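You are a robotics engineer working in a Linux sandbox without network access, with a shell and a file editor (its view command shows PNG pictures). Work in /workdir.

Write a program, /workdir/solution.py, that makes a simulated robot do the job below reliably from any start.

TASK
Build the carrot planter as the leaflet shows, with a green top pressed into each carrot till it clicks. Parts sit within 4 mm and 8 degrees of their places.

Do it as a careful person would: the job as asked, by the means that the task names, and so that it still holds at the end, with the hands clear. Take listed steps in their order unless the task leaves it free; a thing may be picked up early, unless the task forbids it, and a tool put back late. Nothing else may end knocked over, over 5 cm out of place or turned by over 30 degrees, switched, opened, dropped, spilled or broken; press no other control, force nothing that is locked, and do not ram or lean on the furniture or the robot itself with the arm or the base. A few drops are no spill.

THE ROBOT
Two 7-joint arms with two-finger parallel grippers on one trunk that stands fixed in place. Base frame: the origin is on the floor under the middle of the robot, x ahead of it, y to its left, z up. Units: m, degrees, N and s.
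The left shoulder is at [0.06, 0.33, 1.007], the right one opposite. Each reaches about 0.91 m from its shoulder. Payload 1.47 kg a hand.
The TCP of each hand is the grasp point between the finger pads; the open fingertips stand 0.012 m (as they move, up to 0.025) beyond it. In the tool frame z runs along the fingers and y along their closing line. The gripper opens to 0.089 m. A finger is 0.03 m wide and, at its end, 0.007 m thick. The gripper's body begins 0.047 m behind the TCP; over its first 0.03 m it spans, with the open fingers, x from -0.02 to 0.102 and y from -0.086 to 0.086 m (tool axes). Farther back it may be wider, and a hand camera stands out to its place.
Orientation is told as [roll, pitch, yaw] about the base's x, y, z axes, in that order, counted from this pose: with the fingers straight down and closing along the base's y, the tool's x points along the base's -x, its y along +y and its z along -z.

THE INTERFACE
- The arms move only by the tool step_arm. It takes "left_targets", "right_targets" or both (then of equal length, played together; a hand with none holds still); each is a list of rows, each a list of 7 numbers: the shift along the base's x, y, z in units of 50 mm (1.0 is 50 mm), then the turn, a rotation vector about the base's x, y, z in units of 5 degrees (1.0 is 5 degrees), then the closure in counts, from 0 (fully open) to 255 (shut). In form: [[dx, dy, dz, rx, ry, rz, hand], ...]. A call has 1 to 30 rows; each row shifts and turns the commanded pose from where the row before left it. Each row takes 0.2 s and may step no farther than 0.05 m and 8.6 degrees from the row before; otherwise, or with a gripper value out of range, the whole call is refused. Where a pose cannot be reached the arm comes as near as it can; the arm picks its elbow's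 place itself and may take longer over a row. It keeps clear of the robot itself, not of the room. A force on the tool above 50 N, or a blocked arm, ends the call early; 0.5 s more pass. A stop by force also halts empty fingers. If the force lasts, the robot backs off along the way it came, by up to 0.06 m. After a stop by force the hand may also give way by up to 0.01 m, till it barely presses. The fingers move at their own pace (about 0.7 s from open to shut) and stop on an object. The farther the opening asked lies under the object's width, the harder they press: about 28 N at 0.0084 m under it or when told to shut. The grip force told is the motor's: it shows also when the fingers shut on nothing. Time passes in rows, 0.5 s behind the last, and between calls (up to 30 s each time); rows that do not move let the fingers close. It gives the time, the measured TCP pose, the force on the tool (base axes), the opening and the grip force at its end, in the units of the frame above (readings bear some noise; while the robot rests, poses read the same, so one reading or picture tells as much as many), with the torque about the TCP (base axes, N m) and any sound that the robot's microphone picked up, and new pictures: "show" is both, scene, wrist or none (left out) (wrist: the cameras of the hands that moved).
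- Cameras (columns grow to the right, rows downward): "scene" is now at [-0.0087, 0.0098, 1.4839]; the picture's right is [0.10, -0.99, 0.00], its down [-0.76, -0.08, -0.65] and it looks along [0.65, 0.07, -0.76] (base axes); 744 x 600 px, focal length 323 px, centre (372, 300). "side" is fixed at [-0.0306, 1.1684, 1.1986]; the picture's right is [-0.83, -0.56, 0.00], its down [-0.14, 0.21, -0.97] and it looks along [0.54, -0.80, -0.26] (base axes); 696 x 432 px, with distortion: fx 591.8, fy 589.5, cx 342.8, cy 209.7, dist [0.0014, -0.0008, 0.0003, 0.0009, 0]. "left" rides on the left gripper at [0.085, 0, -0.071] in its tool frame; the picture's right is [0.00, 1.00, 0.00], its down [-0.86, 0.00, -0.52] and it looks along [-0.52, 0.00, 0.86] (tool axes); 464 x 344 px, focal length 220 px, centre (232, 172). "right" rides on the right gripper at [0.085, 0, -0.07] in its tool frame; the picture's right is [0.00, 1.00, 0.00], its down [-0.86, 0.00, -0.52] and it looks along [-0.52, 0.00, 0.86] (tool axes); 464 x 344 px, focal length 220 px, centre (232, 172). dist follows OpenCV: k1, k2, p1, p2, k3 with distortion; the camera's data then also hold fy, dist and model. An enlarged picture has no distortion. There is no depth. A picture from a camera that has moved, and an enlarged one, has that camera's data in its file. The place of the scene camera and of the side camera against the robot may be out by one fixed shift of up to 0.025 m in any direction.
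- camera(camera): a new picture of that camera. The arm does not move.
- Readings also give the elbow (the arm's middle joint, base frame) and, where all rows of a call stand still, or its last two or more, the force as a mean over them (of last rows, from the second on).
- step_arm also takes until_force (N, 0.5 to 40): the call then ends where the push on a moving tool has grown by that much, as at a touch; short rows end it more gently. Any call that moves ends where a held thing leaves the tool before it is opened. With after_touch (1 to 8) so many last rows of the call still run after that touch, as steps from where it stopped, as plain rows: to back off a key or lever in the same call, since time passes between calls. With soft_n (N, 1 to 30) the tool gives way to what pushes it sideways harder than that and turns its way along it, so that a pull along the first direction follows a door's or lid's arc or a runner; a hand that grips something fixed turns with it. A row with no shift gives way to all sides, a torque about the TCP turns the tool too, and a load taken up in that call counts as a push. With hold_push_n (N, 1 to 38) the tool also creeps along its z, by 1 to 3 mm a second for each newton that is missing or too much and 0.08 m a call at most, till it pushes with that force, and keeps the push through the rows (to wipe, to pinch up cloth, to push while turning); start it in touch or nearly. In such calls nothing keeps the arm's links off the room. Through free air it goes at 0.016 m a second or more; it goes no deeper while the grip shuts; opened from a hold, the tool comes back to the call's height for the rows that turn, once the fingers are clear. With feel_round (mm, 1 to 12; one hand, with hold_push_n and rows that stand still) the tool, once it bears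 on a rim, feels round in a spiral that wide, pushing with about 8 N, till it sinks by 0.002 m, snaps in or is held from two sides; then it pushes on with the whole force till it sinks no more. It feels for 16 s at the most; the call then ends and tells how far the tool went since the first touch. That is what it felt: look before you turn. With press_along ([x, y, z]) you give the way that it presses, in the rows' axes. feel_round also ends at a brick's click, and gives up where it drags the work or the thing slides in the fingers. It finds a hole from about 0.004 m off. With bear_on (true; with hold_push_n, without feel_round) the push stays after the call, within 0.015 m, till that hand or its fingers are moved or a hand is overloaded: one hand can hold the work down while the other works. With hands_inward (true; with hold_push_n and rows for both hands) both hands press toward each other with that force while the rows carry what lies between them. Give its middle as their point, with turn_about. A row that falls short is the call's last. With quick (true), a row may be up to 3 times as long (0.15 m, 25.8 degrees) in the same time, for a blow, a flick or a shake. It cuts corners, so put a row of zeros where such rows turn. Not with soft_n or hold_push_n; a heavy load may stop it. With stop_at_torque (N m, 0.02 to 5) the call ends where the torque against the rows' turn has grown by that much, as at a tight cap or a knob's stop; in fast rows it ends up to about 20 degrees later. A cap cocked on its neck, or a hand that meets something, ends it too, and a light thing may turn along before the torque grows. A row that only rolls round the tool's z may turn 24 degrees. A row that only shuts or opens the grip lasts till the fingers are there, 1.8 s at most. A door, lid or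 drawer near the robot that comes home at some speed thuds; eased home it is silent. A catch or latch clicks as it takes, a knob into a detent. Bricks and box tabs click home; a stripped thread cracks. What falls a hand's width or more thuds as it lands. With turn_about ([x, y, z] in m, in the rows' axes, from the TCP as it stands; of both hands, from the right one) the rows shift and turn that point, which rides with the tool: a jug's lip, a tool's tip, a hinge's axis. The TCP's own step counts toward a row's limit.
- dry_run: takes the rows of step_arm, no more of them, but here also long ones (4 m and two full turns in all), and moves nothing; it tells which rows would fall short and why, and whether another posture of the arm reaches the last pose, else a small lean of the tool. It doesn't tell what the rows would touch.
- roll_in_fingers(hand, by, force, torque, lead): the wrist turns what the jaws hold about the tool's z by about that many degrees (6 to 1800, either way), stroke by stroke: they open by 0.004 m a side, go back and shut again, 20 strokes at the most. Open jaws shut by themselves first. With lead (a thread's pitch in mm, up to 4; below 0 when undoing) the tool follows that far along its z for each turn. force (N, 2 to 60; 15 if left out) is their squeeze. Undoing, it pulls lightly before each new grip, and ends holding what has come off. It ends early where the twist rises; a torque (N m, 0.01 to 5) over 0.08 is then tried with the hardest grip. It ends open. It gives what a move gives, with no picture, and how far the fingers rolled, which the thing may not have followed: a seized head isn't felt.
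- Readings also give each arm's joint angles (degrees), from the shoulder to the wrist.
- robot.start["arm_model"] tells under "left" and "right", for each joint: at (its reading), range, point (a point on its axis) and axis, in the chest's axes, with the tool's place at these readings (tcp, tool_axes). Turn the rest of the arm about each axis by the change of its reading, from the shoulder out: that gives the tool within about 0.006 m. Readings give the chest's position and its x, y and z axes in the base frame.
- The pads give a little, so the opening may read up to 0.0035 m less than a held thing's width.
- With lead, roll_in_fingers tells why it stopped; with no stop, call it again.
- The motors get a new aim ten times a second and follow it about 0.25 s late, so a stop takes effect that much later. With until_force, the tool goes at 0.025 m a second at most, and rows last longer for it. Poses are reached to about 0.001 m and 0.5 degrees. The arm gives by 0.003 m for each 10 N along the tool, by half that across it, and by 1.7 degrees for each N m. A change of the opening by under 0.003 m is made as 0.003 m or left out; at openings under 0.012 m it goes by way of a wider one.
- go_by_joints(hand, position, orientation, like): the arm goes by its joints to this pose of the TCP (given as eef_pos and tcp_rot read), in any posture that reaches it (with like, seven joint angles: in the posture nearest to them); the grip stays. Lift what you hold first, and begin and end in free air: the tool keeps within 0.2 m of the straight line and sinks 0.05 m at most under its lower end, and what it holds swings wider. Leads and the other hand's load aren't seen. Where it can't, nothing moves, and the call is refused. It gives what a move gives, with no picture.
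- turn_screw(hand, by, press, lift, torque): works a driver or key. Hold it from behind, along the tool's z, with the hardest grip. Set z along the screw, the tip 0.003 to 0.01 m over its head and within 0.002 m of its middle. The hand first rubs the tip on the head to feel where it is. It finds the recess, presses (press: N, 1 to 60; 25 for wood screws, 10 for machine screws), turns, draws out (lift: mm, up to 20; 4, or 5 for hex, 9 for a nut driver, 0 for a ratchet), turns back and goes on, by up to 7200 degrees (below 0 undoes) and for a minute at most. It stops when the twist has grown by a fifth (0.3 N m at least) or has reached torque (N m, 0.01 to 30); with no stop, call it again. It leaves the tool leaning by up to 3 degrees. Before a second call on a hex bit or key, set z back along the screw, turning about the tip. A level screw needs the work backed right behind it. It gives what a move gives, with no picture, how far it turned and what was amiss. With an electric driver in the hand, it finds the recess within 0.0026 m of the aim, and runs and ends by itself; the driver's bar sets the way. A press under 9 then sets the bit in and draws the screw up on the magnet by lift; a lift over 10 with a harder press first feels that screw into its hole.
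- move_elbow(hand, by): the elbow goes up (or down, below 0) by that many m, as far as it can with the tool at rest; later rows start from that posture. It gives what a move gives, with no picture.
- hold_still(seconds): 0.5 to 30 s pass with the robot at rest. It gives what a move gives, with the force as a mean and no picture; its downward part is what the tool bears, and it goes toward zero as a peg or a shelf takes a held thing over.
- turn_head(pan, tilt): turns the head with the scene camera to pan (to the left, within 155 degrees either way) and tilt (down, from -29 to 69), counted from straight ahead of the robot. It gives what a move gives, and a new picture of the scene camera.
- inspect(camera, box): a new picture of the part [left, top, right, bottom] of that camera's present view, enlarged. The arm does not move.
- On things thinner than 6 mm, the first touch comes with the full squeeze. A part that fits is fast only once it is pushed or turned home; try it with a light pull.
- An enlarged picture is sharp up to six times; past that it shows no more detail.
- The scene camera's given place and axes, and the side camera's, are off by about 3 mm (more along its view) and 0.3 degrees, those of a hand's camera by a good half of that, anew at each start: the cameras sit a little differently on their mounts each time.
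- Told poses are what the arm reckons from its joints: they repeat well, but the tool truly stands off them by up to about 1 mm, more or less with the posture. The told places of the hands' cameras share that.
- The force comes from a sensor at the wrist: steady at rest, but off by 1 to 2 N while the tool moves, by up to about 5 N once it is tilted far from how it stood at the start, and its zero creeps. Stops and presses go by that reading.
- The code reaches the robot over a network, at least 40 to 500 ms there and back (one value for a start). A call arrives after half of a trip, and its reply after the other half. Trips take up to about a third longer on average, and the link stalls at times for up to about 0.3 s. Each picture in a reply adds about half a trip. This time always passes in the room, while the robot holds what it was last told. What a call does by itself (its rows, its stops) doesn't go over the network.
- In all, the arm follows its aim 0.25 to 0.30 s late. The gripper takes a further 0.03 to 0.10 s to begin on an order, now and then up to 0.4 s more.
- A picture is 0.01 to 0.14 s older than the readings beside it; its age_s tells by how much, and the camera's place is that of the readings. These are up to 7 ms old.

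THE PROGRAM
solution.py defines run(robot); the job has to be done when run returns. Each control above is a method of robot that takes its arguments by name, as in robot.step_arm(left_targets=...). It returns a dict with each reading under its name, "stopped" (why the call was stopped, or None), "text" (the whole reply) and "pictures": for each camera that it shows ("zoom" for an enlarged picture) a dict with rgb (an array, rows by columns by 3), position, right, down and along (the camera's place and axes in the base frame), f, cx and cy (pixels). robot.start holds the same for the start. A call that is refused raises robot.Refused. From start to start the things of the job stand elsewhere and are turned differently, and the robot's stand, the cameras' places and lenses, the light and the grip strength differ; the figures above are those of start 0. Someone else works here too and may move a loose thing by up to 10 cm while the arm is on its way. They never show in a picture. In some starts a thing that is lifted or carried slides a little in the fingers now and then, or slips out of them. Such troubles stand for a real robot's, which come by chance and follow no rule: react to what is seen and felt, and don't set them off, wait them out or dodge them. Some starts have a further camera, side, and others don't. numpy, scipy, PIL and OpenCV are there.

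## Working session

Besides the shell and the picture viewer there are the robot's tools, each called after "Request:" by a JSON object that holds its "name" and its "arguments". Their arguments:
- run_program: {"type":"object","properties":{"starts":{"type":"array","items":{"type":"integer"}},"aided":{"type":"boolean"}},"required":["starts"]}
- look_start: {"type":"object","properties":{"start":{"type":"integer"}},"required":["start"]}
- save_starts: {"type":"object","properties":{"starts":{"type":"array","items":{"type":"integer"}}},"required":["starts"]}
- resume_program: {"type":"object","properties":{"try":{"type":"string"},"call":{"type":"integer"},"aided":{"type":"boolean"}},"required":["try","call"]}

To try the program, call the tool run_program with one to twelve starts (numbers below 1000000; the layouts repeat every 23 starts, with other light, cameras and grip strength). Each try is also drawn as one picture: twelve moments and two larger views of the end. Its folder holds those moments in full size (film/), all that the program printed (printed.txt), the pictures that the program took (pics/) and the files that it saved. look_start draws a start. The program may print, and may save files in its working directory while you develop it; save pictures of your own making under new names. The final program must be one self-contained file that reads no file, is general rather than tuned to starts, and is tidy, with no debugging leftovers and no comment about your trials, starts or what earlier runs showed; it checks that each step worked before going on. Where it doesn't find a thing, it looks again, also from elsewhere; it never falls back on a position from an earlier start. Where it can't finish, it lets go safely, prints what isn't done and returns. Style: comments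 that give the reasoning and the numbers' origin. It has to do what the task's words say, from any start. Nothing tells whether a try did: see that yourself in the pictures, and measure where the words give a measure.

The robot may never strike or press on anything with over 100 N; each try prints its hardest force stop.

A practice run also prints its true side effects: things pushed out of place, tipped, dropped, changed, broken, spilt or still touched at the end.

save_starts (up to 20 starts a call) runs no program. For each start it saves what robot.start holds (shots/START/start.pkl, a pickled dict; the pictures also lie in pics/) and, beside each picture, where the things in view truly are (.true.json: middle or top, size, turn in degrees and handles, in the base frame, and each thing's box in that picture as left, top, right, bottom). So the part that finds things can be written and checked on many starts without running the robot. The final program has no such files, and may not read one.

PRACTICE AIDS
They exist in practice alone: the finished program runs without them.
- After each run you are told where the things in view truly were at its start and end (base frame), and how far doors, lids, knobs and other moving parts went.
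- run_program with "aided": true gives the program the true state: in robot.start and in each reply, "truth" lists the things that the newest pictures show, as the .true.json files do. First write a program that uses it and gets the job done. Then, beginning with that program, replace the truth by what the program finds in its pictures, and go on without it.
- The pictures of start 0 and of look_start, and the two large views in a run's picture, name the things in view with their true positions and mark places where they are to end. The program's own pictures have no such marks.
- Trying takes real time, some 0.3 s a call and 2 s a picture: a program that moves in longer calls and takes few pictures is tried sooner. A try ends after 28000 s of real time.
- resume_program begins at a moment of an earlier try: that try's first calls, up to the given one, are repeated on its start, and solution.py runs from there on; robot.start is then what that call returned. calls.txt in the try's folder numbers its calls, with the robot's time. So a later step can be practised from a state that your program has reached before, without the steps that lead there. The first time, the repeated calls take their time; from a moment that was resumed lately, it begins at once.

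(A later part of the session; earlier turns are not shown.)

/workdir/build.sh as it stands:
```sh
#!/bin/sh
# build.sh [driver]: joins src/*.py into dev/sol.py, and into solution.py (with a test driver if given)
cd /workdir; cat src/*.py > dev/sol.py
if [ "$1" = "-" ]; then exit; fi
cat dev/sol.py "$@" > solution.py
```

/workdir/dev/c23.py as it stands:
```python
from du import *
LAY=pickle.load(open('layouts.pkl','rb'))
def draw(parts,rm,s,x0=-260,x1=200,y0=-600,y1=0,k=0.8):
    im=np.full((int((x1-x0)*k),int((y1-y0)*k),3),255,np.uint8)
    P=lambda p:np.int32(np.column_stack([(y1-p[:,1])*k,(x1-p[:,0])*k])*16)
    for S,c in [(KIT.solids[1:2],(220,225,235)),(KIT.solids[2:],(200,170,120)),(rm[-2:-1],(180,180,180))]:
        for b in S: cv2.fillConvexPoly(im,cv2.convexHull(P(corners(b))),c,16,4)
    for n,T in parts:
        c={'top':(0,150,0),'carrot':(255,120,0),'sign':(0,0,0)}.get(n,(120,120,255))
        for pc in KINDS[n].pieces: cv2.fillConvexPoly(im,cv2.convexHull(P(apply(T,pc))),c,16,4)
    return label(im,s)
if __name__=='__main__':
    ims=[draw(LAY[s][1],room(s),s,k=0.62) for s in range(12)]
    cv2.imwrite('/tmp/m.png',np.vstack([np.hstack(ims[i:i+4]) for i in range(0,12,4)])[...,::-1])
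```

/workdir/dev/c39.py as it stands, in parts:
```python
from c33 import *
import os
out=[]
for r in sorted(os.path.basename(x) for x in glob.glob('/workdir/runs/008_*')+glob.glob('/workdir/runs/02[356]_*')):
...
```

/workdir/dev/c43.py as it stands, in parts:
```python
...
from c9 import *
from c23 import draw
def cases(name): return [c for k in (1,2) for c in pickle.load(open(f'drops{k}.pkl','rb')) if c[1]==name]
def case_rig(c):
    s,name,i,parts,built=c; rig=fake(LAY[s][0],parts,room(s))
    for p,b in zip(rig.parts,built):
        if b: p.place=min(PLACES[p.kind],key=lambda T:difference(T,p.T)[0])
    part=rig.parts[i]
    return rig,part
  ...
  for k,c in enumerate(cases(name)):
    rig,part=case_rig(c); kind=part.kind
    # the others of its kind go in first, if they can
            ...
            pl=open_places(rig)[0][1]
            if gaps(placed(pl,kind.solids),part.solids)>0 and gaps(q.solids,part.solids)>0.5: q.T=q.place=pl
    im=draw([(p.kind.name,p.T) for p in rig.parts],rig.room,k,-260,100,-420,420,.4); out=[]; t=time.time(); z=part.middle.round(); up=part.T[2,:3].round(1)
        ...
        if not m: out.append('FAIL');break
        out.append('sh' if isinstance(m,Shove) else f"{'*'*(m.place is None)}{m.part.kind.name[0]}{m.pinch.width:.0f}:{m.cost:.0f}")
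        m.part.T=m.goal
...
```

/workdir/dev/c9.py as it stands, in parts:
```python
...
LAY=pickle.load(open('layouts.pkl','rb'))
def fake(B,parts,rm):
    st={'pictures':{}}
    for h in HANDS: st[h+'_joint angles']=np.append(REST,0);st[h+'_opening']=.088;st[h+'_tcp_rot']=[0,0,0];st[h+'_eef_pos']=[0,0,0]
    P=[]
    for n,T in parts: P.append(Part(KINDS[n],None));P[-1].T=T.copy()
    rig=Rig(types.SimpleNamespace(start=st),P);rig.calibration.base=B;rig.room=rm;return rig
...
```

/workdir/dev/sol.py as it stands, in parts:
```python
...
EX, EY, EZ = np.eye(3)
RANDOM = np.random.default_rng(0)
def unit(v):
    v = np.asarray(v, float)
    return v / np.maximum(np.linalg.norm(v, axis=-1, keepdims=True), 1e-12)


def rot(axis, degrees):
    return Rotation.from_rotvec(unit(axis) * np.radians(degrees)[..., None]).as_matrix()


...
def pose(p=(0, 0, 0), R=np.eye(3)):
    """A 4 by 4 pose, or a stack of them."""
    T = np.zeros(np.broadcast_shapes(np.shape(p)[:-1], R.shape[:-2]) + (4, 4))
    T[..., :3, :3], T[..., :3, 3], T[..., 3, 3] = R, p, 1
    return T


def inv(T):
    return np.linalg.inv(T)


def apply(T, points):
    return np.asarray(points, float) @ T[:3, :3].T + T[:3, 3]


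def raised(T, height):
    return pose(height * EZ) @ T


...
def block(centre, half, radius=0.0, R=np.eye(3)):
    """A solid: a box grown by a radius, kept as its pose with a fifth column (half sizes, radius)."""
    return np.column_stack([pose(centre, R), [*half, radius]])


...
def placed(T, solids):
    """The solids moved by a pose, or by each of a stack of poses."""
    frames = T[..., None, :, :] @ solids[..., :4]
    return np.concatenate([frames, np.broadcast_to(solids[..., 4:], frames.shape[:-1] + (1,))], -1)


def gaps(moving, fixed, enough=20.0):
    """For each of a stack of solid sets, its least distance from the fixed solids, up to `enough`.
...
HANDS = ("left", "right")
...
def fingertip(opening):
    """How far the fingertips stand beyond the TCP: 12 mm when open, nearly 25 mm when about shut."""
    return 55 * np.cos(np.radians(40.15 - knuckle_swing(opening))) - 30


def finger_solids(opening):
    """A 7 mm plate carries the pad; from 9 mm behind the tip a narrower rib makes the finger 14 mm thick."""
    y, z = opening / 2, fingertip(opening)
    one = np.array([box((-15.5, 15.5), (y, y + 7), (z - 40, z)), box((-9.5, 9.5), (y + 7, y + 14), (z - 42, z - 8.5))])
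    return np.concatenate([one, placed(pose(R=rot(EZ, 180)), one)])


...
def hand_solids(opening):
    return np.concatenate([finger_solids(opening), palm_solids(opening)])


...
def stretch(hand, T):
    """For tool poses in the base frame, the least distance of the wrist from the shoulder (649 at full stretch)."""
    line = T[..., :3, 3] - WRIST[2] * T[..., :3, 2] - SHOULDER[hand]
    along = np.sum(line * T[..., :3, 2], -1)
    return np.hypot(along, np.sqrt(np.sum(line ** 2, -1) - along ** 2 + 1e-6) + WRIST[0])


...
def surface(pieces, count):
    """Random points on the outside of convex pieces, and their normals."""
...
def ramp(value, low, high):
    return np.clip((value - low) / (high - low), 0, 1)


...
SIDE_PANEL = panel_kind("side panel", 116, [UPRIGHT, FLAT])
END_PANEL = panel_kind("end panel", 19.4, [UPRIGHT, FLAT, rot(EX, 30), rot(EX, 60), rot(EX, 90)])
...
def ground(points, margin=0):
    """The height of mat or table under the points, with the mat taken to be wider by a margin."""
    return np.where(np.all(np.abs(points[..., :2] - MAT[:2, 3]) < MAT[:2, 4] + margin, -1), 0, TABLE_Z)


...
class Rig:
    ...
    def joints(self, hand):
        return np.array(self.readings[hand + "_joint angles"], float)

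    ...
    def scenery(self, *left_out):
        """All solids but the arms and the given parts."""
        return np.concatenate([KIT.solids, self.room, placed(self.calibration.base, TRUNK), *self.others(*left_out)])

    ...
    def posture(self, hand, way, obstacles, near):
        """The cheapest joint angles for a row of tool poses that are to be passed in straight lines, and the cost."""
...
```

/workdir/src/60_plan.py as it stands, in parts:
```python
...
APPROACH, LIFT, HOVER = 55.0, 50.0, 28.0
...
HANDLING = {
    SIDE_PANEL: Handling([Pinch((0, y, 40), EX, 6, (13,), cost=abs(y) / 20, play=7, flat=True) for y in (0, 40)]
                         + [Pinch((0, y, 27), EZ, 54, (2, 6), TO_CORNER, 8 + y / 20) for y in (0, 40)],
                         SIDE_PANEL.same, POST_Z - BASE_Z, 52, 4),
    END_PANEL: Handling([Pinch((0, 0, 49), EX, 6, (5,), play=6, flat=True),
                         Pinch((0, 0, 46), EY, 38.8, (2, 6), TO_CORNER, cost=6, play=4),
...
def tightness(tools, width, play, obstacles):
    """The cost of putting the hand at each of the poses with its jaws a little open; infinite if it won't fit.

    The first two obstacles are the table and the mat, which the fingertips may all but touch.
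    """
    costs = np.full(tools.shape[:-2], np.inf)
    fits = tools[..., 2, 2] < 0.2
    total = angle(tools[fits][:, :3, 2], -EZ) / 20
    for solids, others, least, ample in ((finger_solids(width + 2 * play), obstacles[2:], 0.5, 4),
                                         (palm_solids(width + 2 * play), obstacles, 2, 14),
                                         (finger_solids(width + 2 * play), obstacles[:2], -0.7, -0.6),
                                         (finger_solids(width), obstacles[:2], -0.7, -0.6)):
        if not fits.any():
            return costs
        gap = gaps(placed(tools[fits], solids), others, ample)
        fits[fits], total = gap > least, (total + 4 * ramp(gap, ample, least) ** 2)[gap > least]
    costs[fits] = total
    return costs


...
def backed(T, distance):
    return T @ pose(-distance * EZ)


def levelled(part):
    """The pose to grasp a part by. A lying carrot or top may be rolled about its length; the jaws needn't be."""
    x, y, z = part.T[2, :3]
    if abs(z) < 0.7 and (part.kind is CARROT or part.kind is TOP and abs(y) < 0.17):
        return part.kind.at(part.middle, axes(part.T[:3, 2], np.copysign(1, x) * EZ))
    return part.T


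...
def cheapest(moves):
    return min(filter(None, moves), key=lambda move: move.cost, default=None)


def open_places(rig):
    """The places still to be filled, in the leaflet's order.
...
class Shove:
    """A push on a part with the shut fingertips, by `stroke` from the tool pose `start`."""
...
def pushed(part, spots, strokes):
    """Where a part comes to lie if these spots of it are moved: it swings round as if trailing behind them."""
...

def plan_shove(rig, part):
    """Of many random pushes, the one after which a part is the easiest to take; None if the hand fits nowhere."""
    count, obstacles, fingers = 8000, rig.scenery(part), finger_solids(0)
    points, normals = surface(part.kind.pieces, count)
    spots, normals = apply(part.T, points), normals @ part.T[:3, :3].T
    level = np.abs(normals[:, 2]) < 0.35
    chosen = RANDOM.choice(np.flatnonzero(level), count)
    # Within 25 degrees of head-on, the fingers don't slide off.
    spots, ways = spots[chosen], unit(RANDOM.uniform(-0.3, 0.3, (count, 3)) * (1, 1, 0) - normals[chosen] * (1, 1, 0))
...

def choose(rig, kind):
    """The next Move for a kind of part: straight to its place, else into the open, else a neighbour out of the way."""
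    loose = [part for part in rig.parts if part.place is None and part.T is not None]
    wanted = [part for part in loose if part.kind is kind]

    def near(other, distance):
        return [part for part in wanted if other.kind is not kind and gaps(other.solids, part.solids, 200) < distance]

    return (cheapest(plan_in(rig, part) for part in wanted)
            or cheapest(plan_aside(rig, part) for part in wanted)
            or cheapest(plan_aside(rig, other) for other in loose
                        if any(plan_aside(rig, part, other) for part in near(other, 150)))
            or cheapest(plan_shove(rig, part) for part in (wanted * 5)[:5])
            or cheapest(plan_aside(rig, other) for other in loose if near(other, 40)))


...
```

View /tmp/m.png

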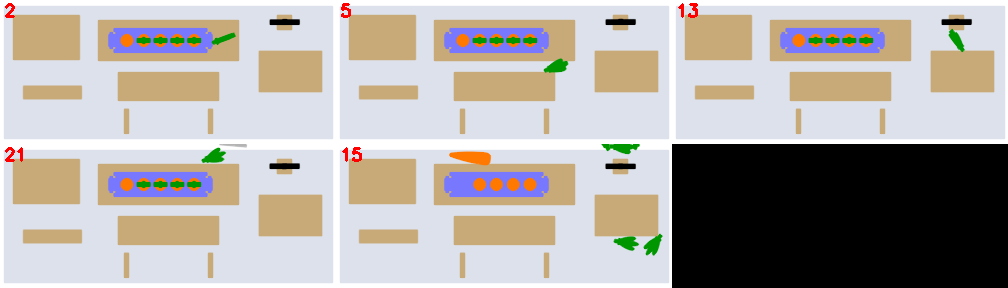

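```bash
cd /workdir && python - <<'E'
p='src/60_plan.py'; s=open(p).read()
old=s[s.index("def plan_shove("):s.index("def choose(")]
new='''def random_pushes(part, obstacles, count=8000):
    """Pushes for which hand and part have room: the tool's first poses, its strokes, the part's last poses, costs."""
    fingers, (points, normals) = finger_solids(0), surface(part.kind.pieces, count)
    spots, normals = apply(part.T, points), normals @ part.T[:3, :3].T
    chosen = RANDOM.choice(np.argsort(np.abs(normals[:, 2]))[:max(100, np.sum(np.abs(normals[:, 2]) < 0.35))], count)
    # Within 25 degrees of head-on, the fingers don't slide off.
    spots, ways = spots[chosen], unit((0.3 * RANDOM.uniform(-1, 1, (count, 3)) ** 3 - normals[chosen]) * (1, 1, 0))
    strokes, leans = ways * RANDOM.uniform(15, 30 + part.kind.radius, (count, 1)), RANDOM.uniform(0, 360, count)
    R = rot(EZ, leans) @ rot(EY, 180 - 65 * RANDOM.random(count) ** 2) @ rot(EZ, RANDOM.uniform(0, 360, count))
    # The fingertips go nearly down to the ground or, over racks and blocks, only a little below the spot.
    floor = ground(spots, 10) + RANDOM.uniform(1.5, 4, count)
    floor[::2] = np.maximum(floor, spots[:, 2] - 4)[::2]
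    starts = pose(spots, R) @ pose(-fingertip(0) * EZ)
    starts[:, 2, 3] += floor - spots[:, 2] + np.abs(R[:, 2, :2]) @ (15.5, 7)
    for _ in range(20):
        close = gaps(placed(starts, fingers), part.solids, 3) < 3
        starts[close, :3, 3] -= 2 * ways[close]
    costs = tightness(starts, 0, 0, np.concatenate([obstacles, part.solids])) + np.linalg.norm(strokes, axis=1) / 30
    costs[gaps(placed(pose(8 * ways - spots) @ starts, fingers), block((0, 0, 0), (0, 0, 0))[None], 1) > 0] = np.inf
    # What can't swing round is guided along by the things beside it.
    stuck = np.zeros((count, 2), bool)
    for share in (1, 0.6, 0.3):
        left = costs < np.inf
        spots, ways, strokes, starts, costs, stuck = (a[left] for a in (spots, ways, strokes, starts, costs, stuck))
        if not len(costs):
            return None
        ends = np.stack([pushed(part, spots, share * strokes), pose(share * strokes) @ part.T], 1)
        stuck |= gaps(placed(ends, part.kind.solids), obstacles[2:], 1) < -2.5
        costs += tightness(pose(share * strokes + 4 * ways) @ starts, 0, 0, obstacles) / 3
        costs[stuck.all(1)] = np.inf
    ends = np.where(stuck[:, :1, None], pose(strokes) @ part.T, pushed(part, spots, strokes))
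    return starts, strokes + 4 * ways, ends, costs + 3 * stuck[:, 0]


def plan_shove(rig, part):
    """Of many random pushes, the one after which a part is the easiest to take, or at least has the most room."""
    obstacles, best = rig.scenery(part), None
    pushes = random_pushes(part, obstacles)
    for hand in HANDS if pushes else ():
        def reach(tools):
            length = stretch(hand, inv(rig.calibration.base) @ tools)
            return np.where(length > 640, np.inf, 4 * ramp(length, 570, 640))

        starts, strokes, ends, costs = pushes
        costs = costs + np.maximum(reach(starts), reach(pose(strokes) @ starts))
        order = RANDOM.permutation(np.flatnonzero(costs < costs.min() + 9))[:150]
        if not len(order):
            continue
        ease = 30.0
        for pinch in HANDLING[part.kind].pinches:
            tools = ends[order, None] @ inv(part.T) @ levelled(part) @ pinch.grasps[::2, pinch.costs[0].argmin()]
            prices = tightness(tools, pinch.width, pinch.play + 3, obstacles) + reach(tools) + pinch.costs.min()
            ease = np.minimum(ease, prices.min(1))
        specks = placed(ends[order], np.array([block(point, (0, 0, 0)) for point in part.kind.points]))
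        room = gaps(specks[:, :, None], obstacles[2:], 50).mean(1)
        costs[order] += ease - room * ease / 20 + 20 * ramp(specks[..., 0, 3].min(1), -220, -270)
        for i in order[np.argsort(costs[order])][:10]:
            end = pose(strokes[i]) @ starts[i]
            way = [backed(starts[i], APPROACH), starts[i], end, backed(end, APPROACH)]
            chain, cost = rig.posture(hand, way, obstacles, rig.joints(hand))
            if cost < np.inf and gaps(placed(np.array(way), hand_solids(0)), obstacles).min() > 0:
                best = cheapest([best, Shove(part, hand, starts[i], strokes[i], ends[i], chain, costs[i] + cost)])
    return best


'''
s=s.replace(old,new)
s=s.replace("(finger_solids(width), obstacles[:2], -0.7, -0.6))","(finger_solids(width), obstacles[:2], -0.7, 0.5))")
open(p,'w').write(s)
E
./build.sh -; cd dev; cat > c45.py <<'E'
# toppled panel cases
from c9 import *
R=np.random.default_rng(3); cases=[]
for kind,n in ((SIDE_PANEL,24),(END_PANEL,16)):
  for k in range(n):
    s=int(R.integers(13)); rig=fake(*LAY[s],room(s)); left=int(R.integers(2))+1
    if R.random()<.5: rig.parts[:4]=[rig.parts[i] for i in (1,0,3,2)]
    while True:
        kd,place=open_places(rig)[0]; P=[p for p in rig.parts if p.kind is kd and p.place is None]
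        if kd is kind and len(P)==left: break
        P[0].T=P[0].place=place
    p=P[0]; f=R.random()**2*.7; m=p.middle*(1-f)+f*place[:3,3]+R.normal(0,4,3); m[2]=0
    T=pose(m,rot(EZ,R.normal(0,2) if kind is SIDE_PANEL else 90*f*R.choice([-1,1]))); obs=rig.scenery(p)
    while gaps(placed(T,kind.solids),obs,1)<0.1: T=raised(T,.25)
    sg=R.choice([-1,1]); step=pose(3*sg*EX,rot(EY,sg*1.0))@pose(-3*sg*EX)
    for a in range(105):
        if gaps(placed(T@step,kind.solids),obs,1)<0: break
        T=T@step
    if T[2,3]>45: continue
    p.T=T
    cases.append((s,kind.name,rig.parts.index(p),[(q.kind.name,q.T) for q in rig.parts],[q.place is not None for q in rig.parts]))
pickle.dump(cases,open('drops3.pkl','wb'))
for c in cases: T=c[3][c[2]][1]; print(c[1][:4],sum(c[4]),T[:3,3].round(),round(np.degrees(np.arctan2(T[0,2],T[2,2]))),end=' | ')
E
python c45.py a; python - <<'E'
s=open('c43.py').read()
s=s.replace("for k in (1,2) for c","for k in os.environ.get('SET','12') for c").replace("from c23","import os\nfrom c23")
s=s.replace("    rig,part=case_rig(c); kind","    if os.environ.get('ONLY') and str(k) not in os.environ['ONLY'].split(','): continue\n    rig,part=case_rig(c); kind")
s=s.replace("'sh' if isinstance","f'sh{m.stroke[:2].round()}' if isinstance").replace("gaps(q.solids,part.solids)>0.5","gaps(q.solids,part.solids)>19")
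open('c43.py','w').write(s)
E
echo; (SET=3 timeout 500 python c43.py a "side panel" > /tmp/o1) & (SET=3 timeout 200 python c43.py a "end panel"; ONLY=2,12,13,14 timeout 300 python c43.py a "soil board") > /tmp/o2; wait; cat /tmp/o1; echo; cat /tmp/o2
```

```text
side 1 [-65.   7.   2.] -26 | side 0 [-121.    1.   11.] 23 | side 1 [-106.    4.   13.] -90 | side 1 [-69.   8.   2.] -33 | side 1 [-59.  12.   1.] 5 | side 0 [-89.   1.  13.] -53 | side 0 [-90.   2.  12.] -48 | side 1 [-95.  11.  13.] 81 | side 0 [-69.   3.   2.] 36 | side 1 [-97.   6.  13.] -90 | side 1 [-91.   8.  13.] 81 | side 0 [-100.    4.   10.] 0 | side 1 [-81.   4.  13.] -90 | side 0 [-74.   7.   1.] -11 | side 0 [-140.   -2.   13.] -67 | side 0 [-50.   5.  17.] 7 | side 1 [-125.    4.   13.] -77 | side 1 [-136.   -1.   13.] -74 | side 1 [-136.   -1.   13.] -72 | side 0 [-87.   0.  13.] 79 | side 1 [-78.   3.  12.] 48 | side 1 [-80.  -6.  13.] -90 | side 0 [-121.    8.   12.] 27 | end  3 [-58. 203.   3.] -63 | end  2 [-98. 171.  28.] 76 | end  2 [-126.  219.   13.] -90 | end  3 [-65. 237.  35.] -111 | end  2 [-64. 104.  19.] -99 | end  2 [-125.  307.   13.] -67 | end  2 [-130.  255.   13.] 70 | end  3 [-122.  322.   13.] 64 | end  2 [-94. 274.   3.] 48 | end  2 [-95. 214.   2.] 28 | end  2 [-123.  223.   13.] -90 | end  3 [-38. 203.   1.] 8 | end  3 [-125.  313.   12.] 39 | end  2 [-91. 220.  22.] 10 | end  2 [-83. 197.   3.] 64 | end  2 [-119.  218.   13.] -67 | 
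0: s6:6 | 1: sh[ -38. -127.] s6:4 s6:7 | 2: s54:43 | 3: s6:6 | 4: s6:3 | 5: sh[ 21. -97.] s6:5 s6:13 | 6: sh[22. 91.] s6:4 s6:10 | 7: s54:42 | 8:L2[-53.   3.  24.][-0.6  0.   0.8] sh[ -1. -29.] sh[  0. -90.] sh[ 2. 22.] sh[ -1. -20.] sh[ 1. 24.] sh[ -2. -24.] LOOP | 9: s54:39 | 10: s54:42 | 11: sh[-44. -14.] s6:3 | 12: s54:39 | 13:L8[-80.   7.  27.][0.2 0.  1. ] FAIL | 14: sh[   3. -136.] s54:40 | 15: s6:3 | 16: sh[  10. -140.] s54:39 | 17: sh[   5. -132.] s54:39 | 18: sh[  48. -125.] s54:40 | 19: s54:43 | 20: sh[-42.   0.] sh[   5. -152.] s6:10 | 21: s54:40 | 22: sh[-32. -96.] s6:4 s6:4 | 

0: *c26:10 e39:27 | 1: e39:26 | 2: e39:28 | 3: e39:32 | 4: e39:34 | 5: e6:14 e39:31 | 6: e39:27 | 7: e39:27 | 8: *e39:17 e39:36 | 9: e6:15 | 10: *e39:15 e39:36 | 11: e6:15 | 12: *e39:18 e39:34 | 13: e6:21 | 14: e39:29 | 15: e39:29 | 
2:L6[-79.  13.  14.][-0.3 -0.   1. ] sh[  -0. -113.] sh[-0. 31.] sh[ -0. -25.] sh[ 3. 22.] sh[ -2. -30.] sh[ 0. 27.] LOOP | 12: sh[ 2. 54.] sh[-53.  -5.] s58:5 | 13: sh[ -25. -119.] s58:7 | 14:L11[-105.    6.   39.][ 1.  -0.   0.3] sh[-104.    4.] sh[ 3. 56.] sh[23.  4.] sh[19. -2.] sh[-37.  10.] sh[-1. 24.] LOOP | 
```

```bash
cd /workdir; ls; wc -l src/*; cat build.sh; cat dev/d2.py; cat dev/drv_common.py
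```

```text
build.sh
dev
pics
runs
shots
show.sh
solution.py
src
start0
   148 src/10_geometry.py
   141 src/20_arm.py
   231 src/30_models.py
   401 src/40_vision.py
   330 src/50_rig.py
    99 src/55_find.py
   377 src/60_plan.py
   331 src/70_job.py
  2058 total
#!/bin/sh
# build.sh [driver]: joins src/*.py into dev/sol.py, and into solution.py (with a test driver if given)
cd /workdir; cat src/*.py > dev/sol.py
if [ "$1" = "-" ]; then exit; fi
cat dev/sol.py "$@" > solution.py
_run = run
_init = Rig.__init__
def init(self, *a): _init(self, *a); RIG[0] = self
Rig.__init__ = init
def run(robot):
    try:
        if RESUME:
            rig = restore(robot, *RESUME); AFTER(rig); build(rig, UNSURE); print("END", len(open_places(rig)))
        else: _run(robot)
    except Exception: print(traceback.format_exc()[-900:])
    finally:
        save()
        print(" " * 1990)
def AFTER(rig):
    for p in rig.parts:
        if p.kind is SIGN: p.T = None
    rig.aims = {h: rig.told(h) for h in HANDS}; rig.closure["right"] = 255
UNSURE = False
LIMIT = 1500
RESUME = None

_stock = take_stock; STOCKS = [0]
def take_stock(*a):
    STOCKS[0] += 1
    if STOCKS[0] > 7: raise RuntimeError("limit")
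    _stock(*a)


# ---- development driver
import pickle, time, traceback
np.set_printoptions(precision=2, suppress=True, linewidth=200)
LOG = []; LAST = [None]
_call = Rig.call
def call(self, control, **kw):
    t = time.time()
    try: r = _call(self, control, **kw)
    except Setback as e:
        if "no way" not in str(e): print("REFUSED", len(LOG) + 1, e)
        LOG.append((control, kw, {}, 0))
        raise
    for p in (r.get("pictures") or {}).values(): LAST[0] = p
    LOG.append((control, kw, {k: v for k, v in r.items() if k != "pictures"}, time.time() - t))
    if r.get("stopped") and "as much as was asked" not in r["stopped"]: print("STOP", len(LOG), control, r["stopped"])
    known = ("t:", "left", "right", "chest", "head pan", "stops so", "stopped", "hardest")
    extra = [l for l in r["text"].split("\n") if not l.startswith(known)] if "left_eef_pos" in r else []
    if extra: print("   TEXT", len(LOG), extra)
    return r
Rig.call = call
VIEWS = []
_photo = Rig.photograph
def photograph(self, camera, *a, **k):
    v = _photo(self, camera, *a, **k)
    v.number = len(LOG)
    VIEWS.append(dict(n=len(LOG), camera=camera, T=v.T, picture=dict(LAST[0], rgb=cv2.imencode(".jpg", np.asarray(LAST[0]["rgb"], np.uint8)[..., ::-1], [cv2.IMWRITE_JPEG_QUALITY, 96, cv2.IMWRITE_JPEG_SAMPLING_FACTOR, cv2.IMWRITE_JPEG_SAMPLING_FACTOR_444])[1].tobytes()), robot_solids=v.cover, balance=self.calibration.balance(camera), base=self.calibration.base.copy(), mounts=dict(self.calibration.mounts),
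                      parts=[(p.kind.name, p.T) for p in self.parts], tools={h: self.tool(h) for h in HANDS}))
    return v
Rig.photograph = photograph
def save():
    pickle.dump((LOG, VIEWS), open("log.pkl", "wb"))
    pickle.dump(STATES, open("states.pkl", "wb"))
    print("calls", len(LOG), "real in calls", round(sum(l[3] for l in LOG)), "cpu", round(time.process_time()))
RIG = [None]
NAMES = {'carrot top': TOP, 'long side panel': SIDE_PANEL, 'short end panel': END_PANEL, 'soil board': SOIL, 'garden sign': SIGN, 'wooden carrot': CARROT}
def say(*a): print(f"  [{len(LOG)}]", *[round(float(x), 2) if isinstance(x, float) else x for x in a])
def true_of(kind, T):
    best = None
    for l in LOG[::-1][:3]:
        th = l[2].get("truth") or []
        for t in (th["things"] if isinstance(th, dict) else th):
            if NAMES.get(t["name"]) is kind:
                d = apply(T, kind.middle) - apply(RIG[0].calibration.base, 1000 * np.array(t["centre"]))
                if best is None or np.linalg.norm(d) < np.linalg.norm(best[0]): best = d, t.get("tilt")
    return best if best and np.linalg.norm(best[0]) < 40 else ""
def note(what, part, T, share):
    say(what, part.kind.name, T[:3, 3].round(1), f"tilt {angle(T[:3, 2], EZ):.1f} share {share:.2f} moved", (T[:3, 3] - part.T[:3, 3]).round(1), Rotation.from_matrix(T[:3, :3] @ part.T[:3, :3].T).as_rotvec(degrees=True).round(1), "err", *true_of(part.kind, T))
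def desc(m):
    if isinstance(m, Shove): return f"SHOVE {m.part.kind.name} {m.part.middle.round()} by {m.stroke.round()} t{angle(m.start[:3,2],-EZ):.0f} turn {difference(m.goal,m.part.T)[1]:.0f} c{m.cost:.0f}"
    pk = m.part.T @ m.turn @ m.grasp; pt = m.goal @ m.grasp; pad = apply(inv(m.grasp), m.pinch.spot)
    return "ASIDE " * (m.place is None) + f"{m.part.kind.name} {m.part.middle.round()} {m.hand[0]} w{m.pinch.width:.0f} d{fingertip(m.pinch.width)-pad[2]:.1f} o{pad[0]:.0f} tilt {angle(pk[:3,2],-EZ):.0f}>{angle(pt[:3,2],-EZ):.0f} az{np.degrees(np.arctan2(pt[1,2],pt[0,2])):.0f} slide {m.slide:.0f} cost {m.cost:.1f}"
STATES = {}
KINDS = {k.name: k for k in NAMES.values()}
def snapshot(rig):
    import copy
    STATES[len(LOG)] = copy.deepcopy(dict(cal=vars(rig.calibration), parts=[dict(vars(p), kind=p.kind.name) for p in rig.parts], room=rig.room, aims=rig.aims, closure=rig.closure,
        held={h: (rig.parts.index(p), s) for h, (p, s) in rig.held.items()}))
    STATES["lenses"] = rig.lenses
    if len(LOG) > LIMIT and not rig.held: raise RuntimeError("limit")
def restore(robot, run, n):
    S = pickle.load(open(f"/workdir/runs/{run}/states.pkl", "rb")); s = S[n]
    parts = []
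    for d in s["parts"]:
        parts.append(Part(KINDS[d["kind"]], None)); vars(parts[-1]).update(dict(d, kind=KINDS[d["kind"]]))
    for p in parts:
        if p.place is not None: p.place = min(PLACES[p.kind], key=lambda T: difference(T, p.place)[0])
    robot.start["pictures"] = S["lenses"]
    if "left_eef_pos" not in robot.start: robot.start.update({k: v for k, v in robot.hold_still(seconds=0.5).items() if k != "pictures"}); n += 1
    rig = RIG[0] = Rig(robot, parts)
    vars(rig.calibration).update(s["cal"]); rig.aims, rig.closure = s["aims"], s["closure"]
    rig.room = s["room"] if "room" in s else np.concatenate([ROOM, placed(pickle.load(open("/workdir/dev/leaflets.pkl", "rb"))[2], LEAFLET)])
    rig.held = {h: (parts[i], seat) for h, (i, seat) in s["held"].items()}
    LOG.extend([("old", {}, {}, 0)] * n)
    return rig
```

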